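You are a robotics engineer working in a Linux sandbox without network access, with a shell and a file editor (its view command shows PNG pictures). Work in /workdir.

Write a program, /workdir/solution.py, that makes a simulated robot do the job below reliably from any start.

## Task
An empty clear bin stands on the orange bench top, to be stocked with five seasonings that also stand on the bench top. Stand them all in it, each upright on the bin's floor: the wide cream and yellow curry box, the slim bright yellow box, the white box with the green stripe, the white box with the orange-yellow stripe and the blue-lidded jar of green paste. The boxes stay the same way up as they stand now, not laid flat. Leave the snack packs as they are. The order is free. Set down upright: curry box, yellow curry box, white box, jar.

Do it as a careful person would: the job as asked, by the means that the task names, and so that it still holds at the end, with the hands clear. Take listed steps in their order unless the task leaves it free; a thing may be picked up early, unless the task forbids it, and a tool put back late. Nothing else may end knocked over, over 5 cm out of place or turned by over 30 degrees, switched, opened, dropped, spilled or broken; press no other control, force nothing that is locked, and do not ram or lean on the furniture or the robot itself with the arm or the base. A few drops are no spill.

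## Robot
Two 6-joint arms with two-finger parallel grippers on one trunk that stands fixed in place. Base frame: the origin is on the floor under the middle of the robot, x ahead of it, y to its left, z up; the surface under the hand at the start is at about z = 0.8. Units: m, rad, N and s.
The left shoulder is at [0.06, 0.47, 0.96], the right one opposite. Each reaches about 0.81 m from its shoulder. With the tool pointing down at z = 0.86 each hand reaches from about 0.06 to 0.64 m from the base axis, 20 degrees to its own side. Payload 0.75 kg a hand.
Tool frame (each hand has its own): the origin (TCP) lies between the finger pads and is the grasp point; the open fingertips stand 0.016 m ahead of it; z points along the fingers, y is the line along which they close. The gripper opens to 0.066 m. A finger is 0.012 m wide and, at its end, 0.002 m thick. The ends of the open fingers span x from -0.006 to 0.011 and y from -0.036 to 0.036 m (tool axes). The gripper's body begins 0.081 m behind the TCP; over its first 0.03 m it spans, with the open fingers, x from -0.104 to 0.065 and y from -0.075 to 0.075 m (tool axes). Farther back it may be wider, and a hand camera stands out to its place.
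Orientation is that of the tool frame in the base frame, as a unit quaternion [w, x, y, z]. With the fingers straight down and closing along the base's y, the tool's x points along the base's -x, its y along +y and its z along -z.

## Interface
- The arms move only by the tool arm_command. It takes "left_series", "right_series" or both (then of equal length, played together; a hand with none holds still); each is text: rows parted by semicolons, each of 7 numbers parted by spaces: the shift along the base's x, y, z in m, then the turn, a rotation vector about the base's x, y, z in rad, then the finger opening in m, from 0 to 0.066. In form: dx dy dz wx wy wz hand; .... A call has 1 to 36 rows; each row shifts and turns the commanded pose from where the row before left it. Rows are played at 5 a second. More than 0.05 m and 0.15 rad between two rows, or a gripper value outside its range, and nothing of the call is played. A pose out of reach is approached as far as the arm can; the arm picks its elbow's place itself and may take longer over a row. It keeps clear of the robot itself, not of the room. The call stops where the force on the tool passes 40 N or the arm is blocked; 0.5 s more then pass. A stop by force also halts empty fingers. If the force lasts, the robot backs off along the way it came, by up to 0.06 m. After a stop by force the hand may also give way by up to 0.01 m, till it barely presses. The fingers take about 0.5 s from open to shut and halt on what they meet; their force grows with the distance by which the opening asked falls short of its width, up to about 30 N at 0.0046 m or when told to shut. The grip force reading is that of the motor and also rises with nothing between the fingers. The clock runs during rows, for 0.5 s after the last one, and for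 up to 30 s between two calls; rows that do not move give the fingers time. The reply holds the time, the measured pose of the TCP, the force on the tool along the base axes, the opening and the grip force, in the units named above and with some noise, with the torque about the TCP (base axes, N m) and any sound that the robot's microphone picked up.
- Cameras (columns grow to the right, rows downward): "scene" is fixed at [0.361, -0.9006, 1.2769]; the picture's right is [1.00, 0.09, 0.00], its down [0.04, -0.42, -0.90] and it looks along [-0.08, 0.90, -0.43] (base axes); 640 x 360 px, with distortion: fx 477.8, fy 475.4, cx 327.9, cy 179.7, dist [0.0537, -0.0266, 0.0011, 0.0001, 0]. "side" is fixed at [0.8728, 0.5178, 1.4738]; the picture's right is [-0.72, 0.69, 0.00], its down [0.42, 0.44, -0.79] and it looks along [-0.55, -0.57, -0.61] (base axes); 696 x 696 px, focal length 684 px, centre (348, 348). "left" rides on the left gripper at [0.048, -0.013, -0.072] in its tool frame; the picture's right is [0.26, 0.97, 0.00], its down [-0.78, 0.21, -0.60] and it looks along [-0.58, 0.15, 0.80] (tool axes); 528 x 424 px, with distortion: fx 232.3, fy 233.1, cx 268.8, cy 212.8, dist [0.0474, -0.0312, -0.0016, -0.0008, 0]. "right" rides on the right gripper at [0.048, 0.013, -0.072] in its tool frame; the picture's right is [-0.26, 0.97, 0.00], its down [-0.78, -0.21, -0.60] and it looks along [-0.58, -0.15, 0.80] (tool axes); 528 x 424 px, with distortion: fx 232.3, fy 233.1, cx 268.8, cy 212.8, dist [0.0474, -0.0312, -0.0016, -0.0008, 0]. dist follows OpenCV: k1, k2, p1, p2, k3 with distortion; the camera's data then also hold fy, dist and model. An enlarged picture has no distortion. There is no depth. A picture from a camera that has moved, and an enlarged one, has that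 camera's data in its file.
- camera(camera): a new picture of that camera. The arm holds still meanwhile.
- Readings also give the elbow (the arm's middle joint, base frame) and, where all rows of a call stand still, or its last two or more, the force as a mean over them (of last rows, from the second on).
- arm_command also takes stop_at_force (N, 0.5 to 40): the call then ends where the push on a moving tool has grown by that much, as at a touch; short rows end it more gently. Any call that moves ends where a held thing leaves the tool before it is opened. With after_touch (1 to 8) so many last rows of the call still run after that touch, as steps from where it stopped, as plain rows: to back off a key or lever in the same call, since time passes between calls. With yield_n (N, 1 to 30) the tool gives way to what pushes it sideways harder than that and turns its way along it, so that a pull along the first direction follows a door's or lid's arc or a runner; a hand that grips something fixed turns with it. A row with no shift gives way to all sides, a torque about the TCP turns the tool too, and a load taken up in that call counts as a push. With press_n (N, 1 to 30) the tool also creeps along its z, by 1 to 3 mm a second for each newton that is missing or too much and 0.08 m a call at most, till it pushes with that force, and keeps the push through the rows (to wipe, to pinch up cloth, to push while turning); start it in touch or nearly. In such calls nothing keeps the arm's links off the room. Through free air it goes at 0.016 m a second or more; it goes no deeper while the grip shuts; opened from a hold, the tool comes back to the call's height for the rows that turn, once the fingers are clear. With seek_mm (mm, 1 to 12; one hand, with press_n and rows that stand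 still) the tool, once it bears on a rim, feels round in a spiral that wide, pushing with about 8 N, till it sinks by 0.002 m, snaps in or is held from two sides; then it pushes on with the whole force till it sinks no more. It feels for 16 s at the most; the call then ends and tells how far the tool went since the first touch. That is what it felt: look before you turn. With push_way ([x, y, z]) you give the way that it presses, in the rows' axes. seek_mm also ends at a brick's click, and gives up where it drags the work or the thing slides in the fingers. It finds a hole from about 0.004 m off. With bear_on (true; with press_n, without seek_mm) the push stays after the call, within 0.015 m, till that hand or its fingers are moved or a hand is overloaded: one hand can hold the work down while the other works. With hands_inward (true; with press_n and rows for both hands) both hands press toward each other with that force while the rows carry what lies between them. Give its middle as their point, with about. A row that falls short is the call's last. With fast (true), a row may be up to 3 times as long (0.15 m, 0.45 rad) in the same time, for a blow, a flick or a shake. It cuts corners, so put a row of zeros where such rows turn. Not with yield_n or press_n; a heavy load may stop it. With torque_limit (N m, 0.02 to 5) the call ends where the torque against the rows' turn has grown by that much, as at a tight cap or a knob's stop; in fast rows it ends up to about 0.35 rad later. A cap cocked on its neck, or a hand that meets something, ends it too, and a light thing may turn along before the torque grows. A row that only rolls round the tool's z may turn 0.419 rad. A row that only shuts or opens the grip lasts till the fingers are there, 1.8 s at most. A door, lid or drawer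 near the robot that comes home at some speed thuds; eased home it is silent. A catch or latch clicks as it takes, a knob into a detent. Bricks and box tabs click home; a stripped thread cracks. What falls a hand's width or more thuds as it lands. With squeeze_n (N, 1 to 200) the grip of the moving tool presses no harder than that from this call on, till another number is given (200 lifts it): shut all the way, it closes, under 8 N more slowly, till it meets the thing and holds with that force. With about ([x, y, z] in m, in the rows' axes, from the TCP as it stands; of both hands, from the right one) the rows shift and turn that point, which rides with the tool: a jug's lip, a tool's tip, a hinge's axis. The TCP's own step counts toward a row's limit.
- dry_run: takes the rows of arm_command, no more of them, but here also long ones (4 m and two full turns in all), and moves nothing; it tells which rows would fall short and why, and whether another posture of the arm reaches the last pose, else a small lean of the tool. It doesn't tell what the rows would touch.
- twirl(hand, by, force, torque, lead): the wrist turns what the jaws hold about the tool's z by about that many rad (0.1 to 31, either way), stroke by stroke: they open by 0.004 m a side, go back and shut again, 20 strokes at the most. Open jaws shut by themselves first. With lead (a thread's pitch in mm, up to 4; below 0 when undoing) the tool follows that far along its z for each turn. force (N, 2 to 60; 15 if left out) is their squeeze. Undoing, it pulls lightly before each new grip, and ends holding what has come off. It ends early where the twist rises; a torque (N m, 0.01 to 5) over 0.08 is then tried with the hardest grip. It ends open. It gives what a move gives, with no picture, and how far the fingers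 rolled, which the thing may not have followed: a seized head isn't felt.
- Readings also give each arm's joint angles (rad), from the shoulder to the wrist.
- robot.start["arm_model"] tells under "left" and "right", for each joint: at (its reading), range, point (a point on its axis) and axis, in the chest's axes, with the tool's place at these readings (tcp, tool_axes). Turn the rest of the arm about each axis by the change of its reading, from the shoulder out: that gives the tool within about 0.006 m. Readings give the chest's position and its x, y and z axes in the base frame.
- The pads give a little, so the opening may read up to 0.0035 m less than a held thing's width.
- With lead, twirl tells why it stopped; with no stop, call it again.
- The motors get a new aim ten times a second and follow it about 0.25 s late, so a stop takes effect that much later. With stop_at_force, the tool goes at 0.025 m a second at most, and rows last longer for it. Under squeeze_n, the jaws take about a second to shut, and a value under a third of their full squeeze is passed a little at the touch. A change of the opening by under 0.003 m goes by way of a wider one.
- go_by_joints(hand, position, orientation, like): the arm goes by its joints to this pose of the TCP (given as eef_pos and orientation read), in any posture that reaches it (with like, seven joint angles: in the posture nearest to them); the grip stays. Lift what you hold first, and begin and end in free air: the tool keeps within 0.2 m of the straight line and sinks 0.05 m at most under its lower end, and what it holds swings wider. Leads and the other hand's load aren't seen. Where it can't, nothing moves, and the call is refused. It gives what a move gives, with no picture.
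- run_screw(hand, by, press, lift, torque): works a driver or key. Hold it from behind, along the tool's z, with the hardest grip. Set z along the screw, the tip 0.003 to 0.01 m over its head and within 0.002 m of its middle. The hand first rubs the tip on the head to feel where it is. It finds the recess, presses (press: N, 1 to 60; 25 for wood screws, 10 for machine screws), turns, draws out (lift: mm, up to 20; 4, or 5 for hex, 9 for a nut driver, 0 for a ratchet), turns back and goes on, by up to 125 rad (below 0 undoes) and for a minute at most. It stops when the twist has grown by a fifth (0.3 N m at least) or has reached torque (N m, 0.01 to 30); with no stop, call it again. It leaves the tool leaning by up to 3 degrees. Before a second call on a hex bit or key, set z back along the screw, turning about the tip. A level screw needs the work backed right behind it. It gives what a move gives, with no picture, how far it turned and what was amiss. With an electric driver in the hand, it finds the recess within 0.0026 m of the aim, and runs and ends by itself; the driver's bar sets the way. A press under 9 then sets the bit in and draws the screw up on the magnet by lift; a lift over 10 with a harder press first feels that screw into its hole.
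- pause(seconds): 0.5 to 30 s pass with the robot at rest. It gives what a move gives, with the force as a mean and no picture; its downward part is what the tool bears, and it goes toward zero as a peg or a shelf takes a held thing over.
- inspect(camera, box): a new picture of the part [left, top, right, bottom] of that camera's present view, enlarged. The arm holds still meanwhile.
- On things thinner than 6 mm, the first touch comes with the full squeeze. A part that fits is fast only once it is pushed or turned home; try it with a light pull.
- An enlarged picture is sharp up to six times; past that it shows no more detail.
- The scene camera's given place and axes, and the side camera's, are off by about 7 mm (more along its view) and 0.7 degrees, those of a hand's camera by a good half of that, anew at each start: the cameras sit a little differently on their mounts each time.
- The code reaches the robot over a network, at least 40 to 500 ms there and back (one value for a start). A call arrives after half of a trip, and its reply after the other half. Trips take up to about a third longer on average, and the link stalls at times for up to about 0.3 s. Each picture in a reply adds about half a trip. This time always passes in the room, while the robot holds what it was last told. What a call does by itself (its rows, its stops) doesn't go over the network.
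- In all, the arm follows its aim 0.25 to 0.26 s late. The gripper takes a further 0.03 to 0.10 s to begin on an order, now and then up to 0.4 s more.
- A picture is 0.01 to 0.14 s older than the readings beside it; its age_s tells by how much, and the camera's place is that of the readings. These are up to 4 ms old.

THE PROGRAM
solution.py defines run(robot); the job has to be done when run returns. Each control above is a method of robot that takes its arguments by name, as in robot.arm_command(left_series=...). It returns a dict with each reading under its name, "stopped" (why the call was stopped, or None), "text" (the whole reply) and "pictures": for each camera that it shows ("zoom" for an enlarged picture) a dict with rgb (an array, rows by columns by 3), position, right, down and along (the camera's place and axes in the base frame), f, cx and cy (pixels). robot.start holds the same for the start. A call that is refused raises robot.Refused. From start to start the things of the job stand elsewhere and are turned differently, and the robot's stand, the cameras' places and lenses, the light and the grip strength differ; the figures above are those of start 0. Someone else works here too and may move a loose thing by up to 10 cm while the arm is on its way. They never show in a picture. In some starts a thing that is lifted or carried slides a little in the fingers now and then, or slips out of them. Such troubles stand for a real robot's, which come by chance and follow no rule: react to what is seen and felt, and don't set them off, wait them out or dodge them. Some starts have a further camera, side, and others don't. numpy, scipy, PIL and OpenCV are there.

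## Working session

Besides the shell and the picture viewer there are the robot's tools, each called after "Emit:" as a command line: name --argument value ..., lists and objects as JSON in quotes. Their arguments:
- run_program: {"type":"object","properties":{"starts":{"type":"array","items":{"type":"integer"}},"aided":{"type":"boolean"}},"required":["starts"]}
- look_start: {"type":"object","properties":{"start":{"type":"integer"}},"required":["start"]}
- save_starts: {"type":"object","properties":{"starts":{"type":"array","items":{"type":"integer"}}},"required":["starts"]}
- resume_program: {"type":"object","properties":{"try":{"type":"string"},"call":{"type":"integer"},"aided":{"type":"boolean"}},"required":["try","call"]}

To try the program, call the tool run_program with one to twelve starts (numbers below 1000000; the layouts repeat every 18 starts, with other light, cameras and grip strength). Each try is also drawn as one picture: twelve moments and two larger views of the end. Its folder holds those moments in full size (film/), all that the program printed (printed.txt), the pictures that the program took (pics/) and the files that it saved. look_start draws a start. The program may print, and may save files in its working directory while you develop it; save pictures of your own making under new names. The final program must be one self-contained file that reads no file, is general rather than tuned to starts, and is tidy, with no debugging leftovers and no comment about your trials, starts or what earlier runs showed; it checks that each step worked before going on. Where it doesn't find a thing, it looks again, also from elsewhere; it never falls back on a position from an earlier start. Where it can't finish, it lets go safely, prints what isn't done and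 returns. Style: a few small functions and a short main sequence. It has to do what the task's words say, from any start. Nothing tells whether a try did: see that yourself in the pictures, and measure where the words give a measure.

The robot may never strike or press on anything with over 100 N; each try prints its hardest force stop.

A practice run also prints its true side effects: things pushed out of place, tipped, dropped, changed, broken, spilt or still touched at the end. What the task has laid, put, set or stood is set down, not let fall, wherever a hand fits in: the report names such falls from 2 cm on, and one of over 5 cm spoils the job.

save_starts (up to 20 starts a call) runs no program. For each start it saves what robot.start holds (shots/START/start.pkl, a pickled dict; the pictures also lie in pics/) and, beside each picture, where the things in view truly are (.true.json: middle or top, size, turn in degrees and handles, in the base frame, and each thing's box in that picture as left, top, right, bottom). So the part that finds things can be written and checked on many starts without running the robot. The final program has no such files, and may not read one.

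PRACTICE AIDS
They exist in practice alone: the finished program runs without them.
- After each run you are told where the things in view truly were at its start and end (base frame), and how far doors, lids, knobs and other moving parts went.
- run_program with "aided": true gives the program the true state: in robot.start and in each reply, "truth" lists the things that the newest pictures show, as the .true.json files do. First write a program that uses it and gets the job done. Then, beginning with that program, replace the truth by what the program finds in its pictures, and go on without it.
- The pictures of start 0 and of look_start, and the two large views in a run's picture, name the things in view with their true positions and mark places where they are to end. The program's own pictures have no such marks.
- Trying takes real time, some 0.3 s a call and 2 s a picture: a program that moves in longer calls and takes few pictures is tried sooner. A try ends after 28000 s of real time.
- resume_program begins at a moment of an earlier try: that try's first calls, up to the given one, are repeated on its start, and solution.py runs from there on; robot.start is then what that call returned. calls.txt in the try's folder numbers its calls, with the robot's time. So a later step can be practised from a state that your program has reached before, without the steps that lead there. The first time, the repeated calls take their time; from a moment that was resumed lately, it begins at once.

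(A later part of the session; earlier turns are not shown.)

```bash
cd /workdir; ls; ls dev; wc -l dev/p*.py; cat dev/build.sh; cat dev/p1_see.py
```

```text
dev
pics
runs
shots
solution.py
start0
build.sh
c0.png
c1.png
c10.png
c4.png
calib.py
calib0.pkl
calib1.pkl
calib10.pkl
calib4.pkl
errmodel.py
events.py
hands.png
inhand.py
kin.py
lay.py
m.png
m0.png
m18.png
m2.png
mock.py
mont.py
motion_part.py
moved.py
o0.txt
o1.txt
o10.txt
o4.txt
outl.py
p1_old.py
p1_see.py
p2_arm.py
p3_job.py
p4_dev.py
pics.py
points.py
ranges.py
replay.py
scenes0.png
scenes1.png
searchstat.py
searchstat2.py
show.py
sides.png
slides.py
stats.py
stats2.py
stats3.py
t1.py
t2.py
test_hand.py
test_plan.py
test_see.py
tips.py
track.py
v0_24.png
v0_27.png
v0_4.png
v1_4.png
v1_6.png
v4_0.png
v4_23.png
v4_31.png
v4_4.png
v4_5.png
  402 dev/p1_old.py
  439 dev/p1_see.py
  337 dev/p2_arm.py
  180 dev/p3_job.py
   87 dev/p4_dev.py
    5 dev/pics.py
   17 dev/points.py
 1467 total
#!/bin/sh
cd /workdir
if [ "$1" = final ]; then cat dev/p1_see.py dev/p2_arm.py dev/p3_job.py | grep -v '^ *DBG(' > solution.py
else cat dev/p1_see.py dev/p2_arm.py dev/p3_job.py dev/p4_dev.py > solution.py; fi
python3 -c "import ast;ast.parse(open('solution.py').read())"; wc -l solution.py
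"""Stand five seasonings upright in the clear bin.

The hand cameras find the things by fitting their known shapes to edges in the pictures. The same
fits measure how far each arm truly is from its readings, and every move is corrected by that.
"""
import copy
import itertools
from collections import namedtuple

import cv2
import numpy as np
from scipy.spatial.transform import Rotation as Rot

BENCH = 0.8                              # height of the bench top
BIN_SIZE = (0.238, 0.275, 0.1)           # between the middles of the walls, and up to the rim
FLOOR = BENCH + 0.004                    # height of the bin's floor
LID = (0.0255, 0.015)                    # radius and height of the jar's lid
GOODS = {                                # length, thickness, height; blue/green ratio of the top
    "curry box": ((0.125, 0.027, 0.072), (0.44, 0.74)),
    "first white box": ((0.105, 0.030, 0.070), (0.78, 1.15)),
    "second white box": ((0.105, 0.030, 0.070), (0.78, 1.15)),
    "slim yellow box": ((0.045, 0.030, 0.115), (0.0, 0.48)),
    "jar": ((0.062, 0.062, 0.122), (1.25, 9.0)),
}
WORK_AREA = ((0.14, 0.72), (-0.62, 0.60))
UP = np.array([0.0, 0.0, 1.0])
OPEN = 0.066

# Spreads of what is estimated, each as turns (rad) and then shifts (m).
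ARM_SPREAD = [0.02] * 3 + [0.05] * 3 + [0.005] * 3 + [0.008] * 3 + [0.001] * 3
PICTURE_SPREAD = [0.003] * 3 + [0.001] * 3
FOUND_SPREAD = [0.004, 0.004, 0.15, 0.04, 0.04, 0.001]
CREEP_SPREAD = [0.0, 0.0, 0.02, 0.0007, 0.0007, 0.0]


def turn_z(angle):
    return Rot.from_rotvec(np.multiply.outer(angle, UP))


def ramp(value, low, high):
    return np.clip((value - low) / (high - low), 0, 1)


# ---------------------------------------------------------------- shapes

def prism_edges(corners, low, high, step, uprights=True):
    """Points on a prism's edges, as rows of: point, tangent, normals of the two faces there."""
    rows = []
    corners = np.c_[corners, np.zeros(len(corners))]
    ways = np.roll(corners, -1, axis=0) - corners
    normals = np.cross(ways, UP) / np.linalg.norm(ways, axis=1, keepdims=True)
    for i, (corner, way) in enumerate(zip(corners, ways)):
        edges = [(corner + high * UP, way, UP), (corner + low * UP, way, -UP)]
        if uprights:
            edges.append((corner + low * UP, (high - low) * UP, normals[i - 1]))
        for start, along, other in edges:
            length = np.linalg.norm(along)
            count = max(1, round(length / step))
            rows += [[start + along * (k + 0.5) / count, along / length, normals[i], other]
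                     for k in range(count)]
    return np.array(rows)


class Thing:
    """A thing of the job. Its origin is the middle of its foot; pos is None while it is lost."""

    def __init__(self, name, size, tint, slot):
        self.name, self.size, self.tint = name, np.array(size), tint
        self.slot = np.arange(slot, slot + 6)
        self.pos, self.rot = None, Rot.identity()
        self.seen_by = set()                 # the hands that have seen it since it may have moved
        self.tried = []                      # the grips with which it was approached
        self.fallen = self.sought = False    # slipped from a hand; searched for everywhere
        if name == "jar":
            angles = np.linspace(0, 2 * np.pi, 28, endpoint=False)
            corners = LID[0] * np.c_[np.cos(angles), np.sin(angles)]
            self.edges = prism_edges(corners, size[2] - LID[1], size[2], 0.01, uprights=False)
        else:
            corners = np.array([[1, -1], [1, 1], [-1, 1], [-1, -1]]) * self.size[:2] / 2
            foot, step = (FLOOR - BENCH, 0.014) if name == "bin" else (0, 0.007)
            self.edges = prism_edges(corners, foot, size[2], step)
        self.on_rim = self.edges[:, 3, 2] > 0.5
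        rim = self.edges[self.on_rim][::2]
        self.top = np.vstack([rim[:, 0] - 0.005 * rim[:, 2], [size[2] * UP]])

    @property
    def yaw(self):
        return self.rot.as_euler("ZYX")[0]

    def on_outline(self, eye):
        """Which edge points lie on the outline, for eyes given in the thing's own frame."""
        sight = eye[..., None, :] - self.edges[:, 0]
        first, second = ((sight * self.edges[:, k]).sum(-1) > 0 for k in (2, 3))
        return (first != second) | (self.name == "bin")

    def entry(self, eye, points):
        """At what share of the way from the eye to each point that line meets the thing, if at all."""
        axes = self.rot.as_matrix()
        faces = np.array([[-0.5, -0.5, 0], [0.5, 0.5, 1]]) * self.size + [[-0.002], [0.002]]
        shares = (faces[:, None] - (eye - self.pos) @ axes) / ((points - eye) @ axes + 1e-12)
        enter, leave = shares.min(0).max(-1), shares.max(0).min(-1)
        return np.where(np.maximum(enter, 0) < leave, enter, np.inf)


# ---------------------------------------------------------------- pictures

Match = namedtuple("Match", "points gains offsets contrast in_sight support backed")


class View:
    """One picture, with colour ratios that do not depend on shade."""

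    def __init__(self, hand, picture):
        self.hand, self.error_map = hand, hand.error_map
        self.read_pos, self.read_rot = hand.read_pos, hand.read_rot
        self.focal = np.array([picture["f"], picture.get("fy", picture["f"])])
        self.centre = np.array([picture["cx"], picture["cy"]])
        lens = np.vstack([np.c_[np.diag(self.focal), self.centre], UP])
        rgb = cv2.undistort(picture["rgb"], lens, np.array(picture.get("dist", np.zeros(5)), float))
        self.rgb = rgb = cv2.GaussianBlur(rgb.astype(np.float32), (0, 0), 0.7) + 5
        self.red, green, blue = cv2.split(rgb)
        self.pale = np.clip(green / self.red, 0.35, 1.05)      # about 0.45 on the orange bench
        self.blue = 2 * blue / rgb.sum(2)
        self.tint = blue / green
        self.orange = ramp(self.pale, 0.8, 0.7) * ramp(self.red, 70, 90)
        self.light = rgb.max(2) / np.average(self.red + 1, weights=self.orange + 1e-6)
        self.clear = 1 - cv2.dilate(np.float32(self.light < 0.36), np.ones((5, 5)))
        self.ground = cv2.morphologyEx(self.pale, cv2.MORPH_OPEN, np.ones((9, 9)))
        self.likenesses, self.others = {}, []
        axes = Rot.from_matrix(np.array([picture[k] for k in ("right", "down", "along")]).T)
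        self.mount_rot = self.read_rot.inv() * axes
        self.mount_pos = self.read_rot.inv().apply(picture["position"] - self.read_pos)
        self.aim(np.zeros(6))

    def aim(self, slack):
        """Place the camera by the arm's known errors and a further error of this picture alone."""
        error = self.error_map @ self.hand.errors + slack
        self.tool_pos = self.read_pos + error[3:]
        self.tool_rot = Rot.from_rotvec(error[:3]) * self.read_rot
        self.eye = self.tool_pos + self.tool_rot.apply(self.mount_pos + self.hand.camera_shift)
        self.axes = (self.tool_rot * self.mount_rot).as_matrix()

    def project(self, points):
        local = (points - self.eye) @ self.axes
        return local[..., :2] / np.maximum(local[..., 2:], 0.005) * self.focal + self.centre

    def at_pixels(self, image, pixels):
        grid = pixels.reshape(len(pixels), -1, 2).astype(np.float32)
        return cv2.remap(image, grid, None, cv2.INTER_LINEAR).reshape(pixels.shape[:-1] + image.shape[2:])

    def at(self, image, points):
        return self.at_pixels(image, self.project(points))

    def likeness(self, thing):
        """How well each pixel has the colour of the thing's top, or of the bin's thin edges."""
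        if thing.tint not in self.likenesses:
            if thing.name == "bin":
                lines = ramp(self.pale - self.ground, 0.04, 0.14) * ramp(self.ground, 0.85, 0.7) * self.clear
                like = cv2.GaussianBlur(cv2.dilate(lines, np.ones((5, 5))), (0, 0), 2.5)
            else:
                low, high = thing.tint
                like = (ramp(self.pale, 0.72, 0.86) * ramp(self.light, 0.45, 0.6)
                        * ramp(self.tint, low - 0.06, low + 0.02) * ramp(self.tint, high + 0.06, high - 0.02))
            self.likenesses[thing.tint] = np.float32(like)
        return self.likenesses[thing.tint]

    def outline_image(self, thing):
        """An image in which the thing is brighter than what lies behind it."""
        return self.blue if thing.name == "jar" else self.pale

    def unhidden(self, thing, points, beyond):
        """Which lines of sight to these points meet no other thing, up to that share of their length."""
        entries = [other.entry(self.eye, points) for other in self.others if other.name != thing.name]
        return np.min(entries + [np.full(len(points), np.inf)], axis=0) > beyond

    def top_profile(self, thing, pixels):
        """How far the colour at these pixels falls off from that of the thing's top."""
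        top = thing.pos + thing.rot.apply(thing.top)
        weights = self.at(self.likeness(thing), top) * self.unhidden(thing, top, 1) + 1e-6
        colour = np.average(self.at(self.rgb, top), 0, weights) + 1
        return -np.linalg.norm(self.at_pixels(self.rgb, pixels) - colour, axis=-1) / np.linalg.norm(colour)

    def match_edges(self, thing, span):
        """For each edge point in sight: place, pixels per metre, pixels to its edge, contrast.
        The rim of a box's top shows against anything; the rest of its outline against the bench."""
        box = thing.name not in ("bin", "jar")
        outline = thing.on_outline(thing.rot.inv().apply(self.eye - thing.pos))
        shown = outline | thing.on_rim & box
        edges, rim, outline = thing.edges[shown], thing.on_rim[shown], outline[shown]
        points = thing.pos + thing.rot.apply(edges[:, 0])
        pixels = self.project(points)
        slopes = np.stack([(self.project(points + 1e-4 * e) - pixels) / 1e-4 for e in np.eye(3)], 1)
        along, outward = (np.einsum("ni,nij->nj", thing.rot.apply(way), slopes)
                          for way in (edges[:, 1], edges[:, 2] + edges[:, 3] * outline[:, None]))
        across = along[:, ::-1] * [1, -1] / (np.linalg.norm(along, axis=1, keepdims=True) + 1e-9)
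        across *= np.where((across * outward).sum(1, keepdims=True) < 0, -1, 1)
        steps = np.arange(-span - 3, span + 3.1, 0.5)
        line = pixels[:, None] + steps[:, None] * across[:, None]
        profile = self.at_pixels(self.outline_image(thing), line)
        if box:
            profile[rim] = self.top_profile(thing, line[rim])
        if thing.name == "bin":
            contrast = 1.5 * (profile[:, 6:-6] - np.maximum(profile[:, :-12], profile[:, 12:]))
        else:
            contrast = profile[:, 3:-9] - profile[:, 9:-3]
        steps, clear = steps[6:-6], self.at_pixels(self.clear, line[:, 6:-6]) > 0.9
        contrast *= clear
        peak = steps[(contrast * np.exp(-0.5 * (steps / span) ** 2)).argmax(1)]
        near = np.maximum(contrast, 0) ** 4 * (abs(steps - peak[:, None]) <= 1.5)
        offsets, contrast = near @ steps / (near.sum(1) + 1e-12), near.max(1) ** 0.25
        seen, alone = clear[:, 2 * span] & self.unhidden(thing, points, 1), self.unhidden(thing, points, 9)
        on_bench = self.at_pixels(self.orange, line[:, -1]) > 0.5
        if thing.name == "bin":
            seen &= alone & (self.at_pixels(self.ground, pixels) < 0.8)
        elif box:
            seen &= rim & outline & alone | (rim | on_bench & alone) & (contrast > 0.09)
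        gains = np.einsum("nij,nj->ni", slopes, across)
        good = abs(offsets) < np.maximum(0.001 * np.linalg.norm(gains, axis=1), 1.5)
        good &= contrast > (0.06 if thing.name == "bin" else 0.09)
        judged = rim | (not box)
        return Match(points[seen], gains[seen], offsets[seen], contrast[seen], seen[judged].mean(),
                     good[seen & judged].sum() / max((seen & judged).sum(), 8),
                     (on_bench | ~alone)[outline].mean() if box else 1.0)

    def evidence(self, thing):
        """The share of the outline in sight, the share of that on edges, and the top's likeness."""
        match = self.match_edges(thing, 3)
        if thing.name == "bin":
            return match.in_sight, match.support, 1.0, 1.0
        top = thing.pos + thing.rot.apply(thing.top)
        clear = self.at(self.clear, top) * self.unhidden(thing, top, 1)
        return match.in_sight, match.support, self.at(self.likeness(thing), top) @ clear / max(clear.sum(), 3), match.backed

    def guesses(self, thing, count):
        """The best few upright poses, near its last place if it has one, as rows of x, y and yaw."""
        like = self.likeness(thing)
        step, turns = {"bin": (0.012, 45), "jar": (0.005, 1)}.get(thing.name, (0.005, 24))
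        spots = np.stack(np.meshgrid(*(np.arange(*r, step) for r in WORK_AREA), BENCH), -1).reshape(-1, 3)
        keep = np.linalg.norm(spots - self.eye, axis=1) < 0.003 * self.focal[0]
        if thing.pos is not None:
            keep &= np.linalg.norm(spots - thing.pos, axis=1) < 0.14
        if thing.name == "bin":
            keep &= (abs(spots[:, 1]) < 0.35) & (abs(spots[:, 0] - 0.42) < 0.22)
        else:
            ring = spots[:, None] + turn_z(np.arange(12) * np.pi / 6).apply([0.045, 0, 0])
            keep &= self.at(cv2.blur(like, (3, 3)), spots + thing.size[2] * UP) > 0.6
            keep &= self.at(self.orange, ring).mean(1) > 0.2
        spots = spots[keep]
        if not len(spots):
            return []
        yaws = np.arange(turns) * np.pi / turns
        scores = np.array([self.rate(thing, like, spots, turn_z(yaw)) for yaw in yaws])
        found = []
        while len(found) < count and scores.max() > 0.2:
            turn, spot = np.unravel_index(scores.argmax(), scores.shape)
            found.append([*spots[spot, :2], yaws[turn]])
            scores[np.ix_(abs(np.sin(yaws - yaws[turn])) < 0.4,
                          np.linalg.norm(spots - spots[spot], axis=1) < 0.025)] = 0
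        return found

    def rate(self, thing, like, spots, rot):
        """A rough score of the thing standing at each of the spots."""
        edges = thing.edges[::2] if thing.name != "jar" else thing.edges[::3]
        points = spots[:, None] + rot.apply(edges[:, 0])
        if thing.name == "bin":
            return self.at(like, points).mean(1) * 2
        outline = thing.on_outline(rot.inv().apply(self.eye - spots))[:, ::3 if thing.name == "jar" else 2]
        margin = 0.004 * rot.apply(edges[:, 2] + edges[:, 3])
        image = self.outline_image(thing)
        step = ramp(self.at(image, points - margin) - self.at(image, points + margin), 0.03, 0.25)
        step *= self.at(self.clear, points + margin)
        top = self.at(like, spots[:, None] + rot.apply(thing.top)).mean(1)
        return top * (step * outline).sum(1) / outline.sum(1)


def find_camera_shift(views):
    """How far the camera sits off its mount, from where the open fingertips show in its pictures."""
    red = np.max([view.red for view in views], axis=0)
    view, rays = views[0], []
    for side in (-1, 1):
        tip = view.tool_pos + view.tool_rot.apply([0.007, side * 0.0335, 0.014])
        corner = view.project(tip).astype(int) - 35
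        patch = cv2.resize(red[corner[1]:, corner[0]:][:70, :70], None, fx=4, fy=4)
        dark = patch < 0.7 * np.percentile(patch, 3) + 0.3 * np.percentile(patch, 90)
        _, labels, stats, _ = cv2.connectedComponentsWithStats(dark.astype(np.uint8))
        if len(stats) < 2:
            return None
        pixels = np.argwhere(labels == 1 + stats[1:, cv2.CC_STAT_AREA].argmax())[:, ::-1]
        reach = pixels @ [-side, -1]
        pixel = corner + (pixels[reach >= reach.max() - 2].mean(0) + 0.5) / 4 - 0.5
        rays.append(view.mount_rot.apply([*(pixel - view.centre) / view.focal, 1]))
    depths, misfit = np.linalg.lstsq(np.c_[-rays[0], rays[1]], [0, 0.067, 0], rcond=None)[:2]
    shift = [0.007, 0, 0.014] - view.mount_pos - depths @ rays / 2
    return shift if np.linalg.norm(shift) < 0.014 and misfit[0] < 0.003 ** 2 else None


# ---------------------------------------------------------------- what is known

class World:
    """The poses of the things and the errors of both arms, with their joint covariance."""

    def __init__(self, robot):
        self.hands = [Hand(robot, "left", range(6, 21)), Hand(robot, "right", range(21, 36))]
        self.bin = Thing("bin", BIN_SIZE, None, 36)
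        self.goods = [Thing(name, *GOODS[name], 42 + 6 * i) for i, name in enumerate(GOODS)]
        self.cov = np.diag(np.square(PICTURE_SPREAD + 2 * ARM_SPREAD + 6 * FOUND_SPREAD))

    def reset(self, slot, spread):
        self.cov[slot] = self.cov[:, slot] = 0
        self.cov[slot, slot] = np.square(spread)

    def put(self, thing, x, y, yaw):
        """Begin anew with the thing standing about there."""
        inside = thing is not self.bin and self.depth_in_bin(np.array([x, y, BENCH])) > 0
        thing.pos, thing.rot = np.array([x, y, FLOOR if inside else BENCH]), turn_z(yaw)
        self.reset(thing.slot, FOUND_SPREAD)

    def stocked(self, thing):
        """Whether the thing was set down in the bin, and stands there as far as is known."""
        return thing.pos is not None and not thing.fallen and self.depth_in_bin(thing.pos) > 0

    def doubt(self):
        """After a mishap: trust the arms' errors less, and ask for a new look at everything."""
        for hand in self.hands:
            self.cov[hand.slot, hand.slot] += 0.05 * np.square(ARM_SPREAD)
        for thing in self.standing():
            thing.seen_by.clear()
            if not self.stocked(thing):
                self.put(thing, *thing.pos[:2], thing.yaw)

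    def depth_in_bin(self, points):
        """How far inside the bin's walls the points lie, seen from above."""
        if self.bin.pos is None:
            return -1.0
        local = (points - self.bin.pos) @ self.bin.rot.as_matrix()
        return (self.bin.size[:2] / 2 - abs(local[..., :2])).min(-1)

    def sensitivity(self, view, thing, points, gains):
        """How points of the thing shift in the picture with each of the estimated errors."""
        rows = np.zeros((len(points), len(self.cov)))
        rows[:, :6] = -np.c_[np.cross(points - view.tool_pos, gains), gains]
        rows[:, view.hand.slot] = rows[:, :6] @ view.error_map
        rows[:, thing.slot] = np.c_[np.cross(points - thing.pos, gains), gains]
        return rows

    def vagueness(self, view, thing):
        """How far the thing may well stand from where this camera expects it."""
        rows = self.sensitivity(view, thing, np.tile(thing.pos, (2, 1)), np.eye(3)[:2])
        return np.sqrt(np.trace(rows @ self.cov @ rows.T))

    def fit(self, view, things, spans, keep=True, bin_shift=(0, 0)):
        """Move the camera and the things till their outlines lie on the picture's edges."""
        self.reset(np.arange(6), PICTURE_SPREAD)
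        hand, state = view.hand, np.zeros(len(self.cov))
        errors, poses = hand.errors, {thing: (thing.pos, thing.rot) for thing in things + self.standing()}

        def apply(things):
            hand.errors = errors + state[hand.slot]
            view.aim(state[:6])
            for thing in things:
                thing.pos = poses[thing][0] + state[thing.slot[3:]]
                thing.rot = Rot.from_rotvec(state[thing.slot[:3]]) * poses[thing][1]

        state[self.bin.slot[3:5]] = bin_shift
        apply(things)
        for span in spans:
            matches = [view.match_edges(thing, span) for thing in things]
            rows = np.vstack([self.sensitivity(view, t, m.points, m.gains) for t, m in zip(things, matches)])
            wanted = np.concatenate([match.offsets for match in matches]) + rows @ state
            weights = ramp(np.concatenate([match.contrast for match in matches]), 0.06, 0.2)
            for tolerance in span * np.array([1, 0.6, 0.4, 0.4]):
                trust = weights / (1 + ((wanted - rows @ state) / tolerance) ** 2) ** 2
                cov = np.linalg.solve(np.eye(len(state)) + self.cov @ (rows.T * trust) @ rows, self.cov)
                state = cov @ (rows.T @ (trust * wanted))
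            apply(things)
        hand.errors = errors
        if keep:
            self.cov = (cov + cov.T) / 2
            for other in self.hands:
                other.errors = other.errors + state[other.slot]
            apply(poses)

    def standing(self):
        held = [hand.held for hand in self.hands]
        return [t for t in self.goods + [self.bin] if t.pos is not None and t not in held]

    def try_out(self, view, thing, spans):
        """Fit a copy of the thing, changing nothing; give the copy and the evidence for it."""
        trial = copy.copy(thing)
        self.fit(view, [trial], spans, keep=False)
        evidence = view.evidence(trial)
        view.aim(np.zeros(6))
        return trial, evidence

    def search(self, view, thing, taken):
        """The rough pose at which this picture clearly shows the thing, apart from the taken places."""
        best, best_score, cov = None, 0.34 if thing is self.bin else 0.68, self.cov
        for guess in view.guesses(thing, 5):
            trial, self.cov = copy.copy(thing), cov.copy()
            self.put(trial, *guess)
            if thing is self.bin or all(np.linalg.norm(trial.pos - t.pos) > 0.035 for t in taken):
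                _, (in_sight, support, colour, backed) = self.try_out(view, trial, (8, 6, 4, 3, 2, 2))
                DBG(thing.name,np.round(guess,3),1,1,round(in_sight,2),round(support,2),round(colour,2),round(backed,2))
                if in_sight > (0.5 if thing is self.bin else 0.7) and colour > 0.9 and backed > 0.65 and support ** 2 * in_sight ** 0.5 > best_score:
                    best, best_score = guess, support ** 2 * in_sight ** 0.5
        self.cov = cov
        return best

    def observe(self, view):
        """Update everything from one picture, and return the things that it shows."""
        seen, doubted, bin_shift = [], [], (0, 0)
        view.others = [thing for thing in self.goods if thing.pos is not None]
        for thing in self.standing():
            self.cov[thing.slot, thing.slot] += np.square(CREEP_SPREAD)
            _, (in_sight, support, colour, _) = self.try_out(view, thing, (8, 5, 3, 2))
            DBG(thing.name,'track',view.hand.name,1,round(in_sight,2),round(support,2),round(colour,2),round(self.vagueness(view, thing)*1e3,1))
            if thing is self.bin and self.vagueness(view, thing) > 0.012:
                doubted.append(thing)                # from far off, its parallel edges get mixed up
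            elif in_sight > 0.35 and support > 0.7 and colour > 0.7:
                seen.append(thing)
            elif in_sight > 0.35 and np.linalg.norm(thing.pos - view.eye) < 0.002 * view.focal[0]:
                doubted.append(thing)
        view.others = [thing for thing in view.others if thing not in doubted]
        for thing in doubted + [thing for thing in self.goods + [self.bin] if thing.pos is None]:
            guess = self.search(view, thing, view.others)
            if not guess:
                continue
            if (thing is self.bin and thing.pos is not None
                    and np.hypot(*guess[:2] - thing.pos[:2]) < 3 * self.vagueness(view, thing)):
                bin_shift = guess[:2] - thing.pos[:2]
            else:
                self.put(thing, *guess)
            seen.append(thing)
            view.others += [thing] * (thing is not self.bin)
        if seen:
            self.fit(view, seen, (8, 6, 4, 3, 2, 2), bin_shift=bin_shift)
        for thing in seen:
            thing.seen_by.add(view.hand)
        return seen
```

```bash
cd /workdir; cat dev/p2_arm.py
```

```text
# ---------------------------------------------------------------- the arms

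UPPER_ARM, FOREARM, WRIST_TO_TCP = 0.306, 0.3, 0.2
REACH = 0.575                            # shoulder to wrist, with the elbow still a little bent
PRESS = 5                                # N, enough to seat a thing that hangs askew in the fingers


class Interrupted(Exception):
    """A step could not be finished as it was planned."""


def tool_rot(heading, lean):
    """Fingers down, leaning ahead along the heading and closing across it."""
    return turn_z(heading) * Rot.from_euler("y", np.pi - lean)


class Hand:
    """One arm: its readings, the errors between them and its true pose, and its moves."""

    def __init__(self, robot, name, slot):
        self.robot, self.name, self.slot = robot, name, np.array(slot)
        self.errors, self.camera_shift = np.zeros(len(slot)), np.zeros(3)
        self.side = 1 if name == "left" else -1
        self.model = robot.start["arm_model"][name]
        self.held, self.grip, self.way_back = None, None, None
        self.opening, self.reach = OPEN, REACH
        self.read(robot.start)

    def read(self, reply):
        """Take in a reply. error_map gives the tool's turn and shift per unit of each error:
        six joint offsets, a shift of the base, and a turn and a shift of the tool."""
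        self.read_pos = np.array(reply[self.name + "_eef_pos"])
        self.read_rot = Rot.from_quat(np.roll(reply[self.name + "_orientation"], -1))
        self.gap = reply[self.name + "_finger_gap"]
        turns = np.subtract(reply[self.name + "_joint angles"], self.model["at"])
        rot, shift, axes, points = np.eye(3), np.zeros(3), [], []
        for axis, point, turn in zip(self.model["axis"], self.model["point"], turns):
            if any(axis):
                axes.append(rot @ axis)
                points.append(rot @ point + shift)
                step = Rot.from_rotvec(np.multiply(axis, turn)).as_matrix()
                rot, shift = rot @ step, shift + rot @ (point - step @ point)
        levers = rot @ self.model["tcp"] + shift - np.array(points)
        self.error_map = np.c_[np.r_[np.transpose(axes), np.cross(axes, levers).T], np.eye(6)[:, 3:],
                               np.kron(np.eye(2), self.read_rot.as_matrix())]
        if self.held:
            self.carry_along()

    def look(self):
        return View(self, self.robot.camera(camera=self.name)["pictures"][self.name])

    def carry_along(self):
        """Put the held thing where the grip has it."""
        (pos, rot), (offset, turn) = self.pose, grip_pose(self.held, self.grip, np.zeros(3), self.grip.turn)
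        self.held.rot = rot * turn.inv()
        self.held.pos = pos - self.held.rot.apply(offset)

    @property
    def pose(self):
        error = self.error_map @ self.errors
        return self.read_pos + error[3:], Rot.from_rotvec(error[:3]) * self.read_rot

    @property
    def shoulder(self):
        return self.robot.start["chest position"] + self.errors[6:9] + self.model["point"][1]

    def azimuth(self, pos):
        return np.arctan2((pos - self.shoulder)[..., 1], (pos - self.shoulder)[..., 0])

    def stretch(self, pos, rot):
        return np.linalg.norm(pos - rot.apply(WRIST_TO_TCP * UP) - self.shoulder, axis=-1)

    def strain(self, pos, rot):
        """A cost for tool poses near the limits of the arm, or so far that it has to lean the tool."""
        wrist = pos - rot.apply(WRIST_TO_TCP * UP)
        stretch = self.stretch(pos, rot)
        bend = (stretch ** 2 + FOREARM ** 2 - UPPER_ARM ** 2) / (2 * stretch * FOREARM)
        dip = np.arccos(np.minimum(bend, 1)) - np.arcsin((wrist - self.shoulder)[..., 2] / stretch)
        forearm = Rot.from_euler("ZY", np.stack([self.azimuth(wrist), dip], -1))
        twist, pitch, roll = (forearm.inv() * rot * Rot.from_euler("y", -np.pi / 2)).as_euler("XYX").T
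        excess = [0.85 * ramp(stretch, 0.55, REACH), (0.28 - stretch) / 0.09, (0.7 - pitch) / 0.35,
                  (pitch - 1.8) / 0.25, (abs(twist) - 1.0) / 0.8, (abs(roll) - 1.6) / 1.2]
        return (np.maximum(excess, 0) ** 3).sum(0) + np.maximum(stretch - REACH, 0) / 0.014

    def within_reach(self, pos, rot):
        """The pose, leaned away from the shoulder as far as it takes, about a held thing's foot."""
        hang = UP * (self.held.size[2] - self.grip.depth if self.held else 0)
        axis = turn_z(self.azimuth(pos)).apply([0, -1, 0])
        leans = Rot.from_rotvec(np.outer(np.arange(0, 0.8, 0.01), axis))
        spots, rots = pos - hang + leans.apply(hang), leans * rot
        best = int(np.maximum(self.stretch(spots, rots), self.reach).argmin())
        return spots[best], rots[best]

    def between(self, start, end, shares):
        """Poses along a straight line, with the heading going the way that the wrist can roll."""
        angles = []
        for pos, rot in (start, end):
            euler = (rot * tool_rot(0, 0).inv()).as_euler("ZYX")
            euler[0] -= 2 * np.pi * np.round((euler[0] - self.azimuth(pos)) / (2 * np.pi))
            angles.append(euler)
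        return [(start[0] + share * (end[0] - start[0]),
                 Rot.from_euler("ZYX", angles[0] + share * (angles[1] - angles[0])) * tool_rot(0, 0))
                for share in shares]

    def play(self, rows, **options):
        """Play the rows; False if they were stopped."""
        text = ";".join(" ".join(f"{value:.5f}" for value in (*row, self.opening)) for row in rows)
        reply = self.robot.arm_command(**{self.name + "_series": text}, **options)
        self.read(reply)
        if self.held and self.gap < grip_width(self.held, self.grip) - 0.012:
            thing, self.held = self.held, None
            thing.fallen = True
            raise Interrupted(f"the {thing.name} slipped out")
        if reply["stopped"]:
            self.reach = max(self.reach - 0.005, 0.55)      # a stretched arm's friction reads as force
            if np.sum(rows, axis=0)[2] < -0.008:
                raise Interrupted("the hand was stopped on its way down")
        return not reply["stopped"]

    def set_opening(self, opening):
        self.opening = opening
        self.play(np.zeros((3, 6)))

    def rows_to(self, pos, rot, pace=0.03):
        """Rows that shift and turn the command by what the true pose lacks of this one."""
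        now_pos, now_rot = self.pose
        shift, turn = pos - now_pos, (rot * now_rot.inv()).as_rotvec()
        count = 1 + int(max(np.linalg.norm(shift) / pace, np.linalg.norm(turn) / (4 * pace)))
        return [np.r_[shift, turn] / count] * count

    def move(self, pos, rot, leg=0.1, tolerance=0.006, pace=0.03):
        """Go there leg by leg, making up after each for what the soft joints lag or sag."""
        start = self.pose
        turn = sum((b[1] * a[1].inv()).magnitude() for a, b in
                   itertools.pairwise(self.between(start, (pos, rot), (0, 0.5, 1))))
        count = 1 + int(max(np.linalg.norm(pos - start[0]) / leg, turn / 0.8))
        for way in self.between(start, (pos, rot), np.arange(1, count + 1) / count):
            pos, rot = self.within_reach(*way)
            self.play(self.rows_to(pos, rot, pace))
        for _ in range(6):
            now_pos, now_rot = self.pose
            if max(np.linalg.norm(pos - now_pos), 0.1 * (rot * now_rot.inv()).magnitude()) < tolerance:
                break
            self.play(self.rows_to(pos, rot, pace))

    def lower(self, pos, rot):
        """Creep straight down toward pos till the held thing bears; how far above pos that is."""
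        for _ in range(14):
            height = self.pose[0][2]
            aim_pos, aim_rot = self.within_reach(np.r_[pos[:2], max(height - 0.025, pos[2])], rot)
            rows = self.rows_to(np.r_[aim_pos[:2], height], aim_rot, pace=0.003)[:24]
            rows += [np.zeros(6)] * (14 - len(rows))
            if self.play(rows, press_n=PRESS, push_way=[0, 0, -1]) and height - self.pose[0][2] < 0.0025:
                break
        return self.pose[0][2] - pos[2]

    def rise(self, height):
        pos, rot = self.pose
        if pos[2] < height - 0.005:
            self.move(np.r_[pos[:2], height], rot, leg=0.05, tolerance=0.012)

    def travel(self, pos, rot, height):
        """Go there without passing under that height on the way."""
        self.rise(height)
        high = not self.held and min(pos[2], self.pose[0][2]) > height + 0.06
        self.move(np.r_[pos[:2], max(pos[2], height)], rot, *((0.4, 0.03) if high else (0.14, 0.008)))
        if pos[2] < height:
            self.move(pos, rot, leg=0.04)


# ---------------------------------------------------------------- planning

Grip = namedtuple("Grip", "lean depth back turn")     # TCP under the top and behind the middle
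Move = namedtuple("Move", "thing hand grip spot heading cost")


def grips_of(thing):
    leans = np.radians([0, 10, 20, 30, 40, 50])
    if thing.name == "jar":
        return [Grip(lean, 0.0075, 0, 0) for lean in leans]
    if thing.size[0] < OPEN:
        return [Grip(*grip) for grip in itertools.product(leans, (0.038, 0.026, 0.014), [0], (0, np.pi / 2))]
    return [Grip(*grip) for grip in itertools.product(leans[:4], (0.036, 0.024, 0.012), (0, 0.02), [0])]


def grip_width(thing, grip):
    return 2 * LID[0] if thing.name == "jar" else thing.size[0 if grip.turn else 1]


def grip_opening(thing, grip):
    return min(OPEN, grip_width(thing, grip) + 0.024)


def grip_pose(thing, grip, foot, heading):
    """The tool's pose when it holds the thing standing on that foot point."""
    offset = turn_z(heading).apply([-grip.back, 0, thing.size[2] - grip.depth])
    return foot + offset, tool_rot(heading, grip.lean)


def gripper_points(opening):
    """Points on the outside of the fingers, their rail and the two cameras, in the tool's frame."""
    points = []
    for z, half_width, thickness in ((0.016, 0.008, 0.003), (0, 0.012, 0.011), (-0.016, 0.017, 0.019),
                                     (-0.034, 0.022, 0.028), (-0.055, 0.028, 0.034)):
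        points += itertools.product(0.002 + np.array([-1, 0, 1]) * half_width,
                                    np.array([-1, 1]) * (opening / 2 + thickness), [z])
    points += itertools.product((-0.034, 0, 0.034), np.linspace(-0.075, 0.075, 7), [-0.081])
    points += itertools.product((-0.104, -0.08, -0.056), (-0.024, 0, 0.024), [-0.085])
    points += itertools.product([0.05], (-0.024, 0, 0.024), [-0.068])
    points += itertools.product([0.066], (-0.024, 0, 0.024), [-0.08])
    return np.array(points)


def foot_points(thing):
    if thing.name == "jar":
        return np.vstack([turn_z(np.arange(12) * np.pi / 6).apply([thing.size[0] / 2, 0, 0]), np.zeros(3)])
    grid = itertools.product(np.linspace(-0.5, 0.5, 2 + int(thing.size[0] / 0.025)), (-0.5, 0.5), [0])
    return np.array(list(grid)) * thing.size


def distance_to(points, thing, foot, yaw):
    """From points to the thing standing there; below zero inside it."""
    local = (points - foot) @ turn_z(yaw).as_matrix()
    if thing.name == "jar":
        aside = np.hypot(local[..., 0], local[..., 1]) - thing.size[0] / 2
    else:
        aside = corner_distance(abs(local[..., 0]) - thing.size[0] / 2, abs(local[..., 1]) - thing.size[1] / 2)
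    return corner_distance(aside, local[..., 2] - thing.size[2])


def corner_distance(a, b):
    return np.where((a > 0) & (b > 0), np.hypot(a, b), np.maximum(a, b))


def crowding(clearance):
    """A cost for passing close to something; from 1 on it is too close."""
    return np.maximum((0.026 - clearance) / 0.021, 0) ** 3


def clearance(world, points, inside, others):
    """The least distance from each set of points to the bin's walls and the other things."""
    aside = world.depth_in_bin(points) * (1 if inside else -1) - 0.003
    distances = [corner_distance(aside, points[..., 2] - BENCH - BIN_SIZE[2])]
    distances += [distance_to(points, other, other.pos, other.yaw) for other in others]
    return np.min(distances, axis=(0, -1))


def reach_cost(hand, thing, pos, rot):
    """The strain at a grip pose, and a cost for having to lean the thing to lift it over the rim."""
    lifted = pos + (BIN_SIZE[2] + 0.03) * UP
    return hand.strain(pos, rot) + np.maximum((hand.stretch(lifted, rot) - REACH) / 0.055, 0) ** 2


def best_pick(world, thing, hand, grip, others):
    """The cost and the heading of the best way to take the thing with this grip."""
    count = 12 if thing.name == "jar" else 2
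    headings = thing.yaw + grip.turn + np.arange(count) * 2 * np.pi / count
    pos, rot = grip_pose(thing, grip, thing.pos, headings)
    points = pos[:, None] + gripper_points(grip_opening(thing, grip)) @ rot.inv().as_matrix()
    room = clearance(world, points, world.depth_in_bin(thing.pos) > 0, others)
    costs = reach_cost(hand, thing, pos, rot) + 0.5 * crowding(room) + 9 * (room < 0)
    costs += 0.02 * (1 - np.cos(headings - hand.azimuth(pos))) + ramp(points[..., 0].max(1), 0.72, 0.8)
    return costs.min(), headings[costs.argmin()]


def placed_points(thing, grip, heading):
    """Points of the gripper and of the thing that it sets down, from that thing's foot."""
    pos, rot = grip_pose(thing, grip, np.zeros(3), heading)
    return np.vstack([pos + rot.apply(gripper_points(grip_opening(thing, grip))),
                      turn_z(heading - grip.turn).apply(foot_points(thing))])


def moves_for(world, thing, others, picks):
    """For each spot and heading in the bin, the cheapest of the picks that can put the thing there."""
    grid = itertools.product(np.arange(-7, 8) * 0.012, np.arange(-8, 9) * 0.0125, [FLOOR - BENCH])
    spots = world.bin.pos + world.bin.rot.apply(list(grid))
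    inside = [other for other in others if world.depth_in_bin(other.pos) > -0.12]
    moves, count = [], 8 if thing.name == "jar" else 4
    for heading in world.bin.yaw + np.arange(count) * 2 * np.pi / count:
        best, limits = {}, np.full(len(spots), 1.9 + picks[0][2] if picks else 0)
        for hand, grip, pick_cost in picks:
            costs = pick_cost + reach_cost(hand, thing, *grip_pose(thing, grip, spots, heading))
            useful = np.flatnonzero(costs < limits)
            points = spots[useful, None] + placed_points(thing, grip, heading)
            for i, cost in zip(useful, costs[useful] + crowding(clearance(world, points, True, inside))):
                if cost < limits[i]:
                    best[i], limits[i] = Move(thing, hand, grip, spots[i], heading, cost), cost
        moves += best.values()
    return moves


def picks_for(world, thing, others):
    picks = []
    for hand, grip in itertools.product(world.hands, grips_of(thing)):
        cost, _ = best_pick(world, thing, hand, grip, others)
        cost += 0.3 * grip.lean ** 2 + 8 * grip.back + 0.03 * grip.turn
        cost += 0 if thing.name == "jar" else 600 * (0.04 - grip.depth) ** 2       # room for it to slide
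        cost += 0.25 * sum((old.lean, old.turn) == (grip.lean, grip.turn) for old in thing.tried)
        if cost < 6:
            picks.append((hand, grip, cost))
    return sorted(picks, key=lambda pick: pick[2])


def plan(world, todo, first_picks=None):
    """Moves that put all these things into the bin in this order, so that each leaves the rest room."""
    options = []
    for i, thing in enumerate(todo):
        others = [t for t in world.standing() if t not in todo[:i + 1] and t is not world.bin]
        picks = first_picks if i == 0 and first_picks else picks_for(world, thing, others)
        moves = moves_for(world, thing, others, picks)
        if moves:
            points = np.float32([m.spot + placed_points(thing, m.grip, m.heading) for m in moves])
            options.append((moves, np.array([m.cost for m in moves]), np.array([m.spot for m in moves]), points))
        elif i == 0:
            return None
    random, clashes = np.random.default_rng(0), {}

    def clash(level, earlier, index):
        if (level, earlier, index) not in clashes:
            move = options[earlier][0][index]
            room = distance_to(options[level][3], move.thing, move.spot, move.heading - move.grip.turn)
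            clashes[level, earlier, index] = crowding(room.min(1))
        return clashes[level, earlier, index]

    best, best_total = None, np.inf
    for trial in range(60):
        chosen, total = [], 0
        for level, (_, costs, spots, _) in enumerate(options):
            costs = costs + sum(clash(level, *earlier) for earlier in enumerate(chosen))
            pull = random.normal(size=3) * 3 * (trial > 0 and level < len(options) - 1)
            chosen.append(int((costs + spots @ pull).argmin()))
            total += costs[chosen[-1]] + costs[chosen[-1]] ** 2
        if total < best_total:
            best, best_total = [options[level][0][i] for level, i in enumerate(chosen)], total
    return best
```

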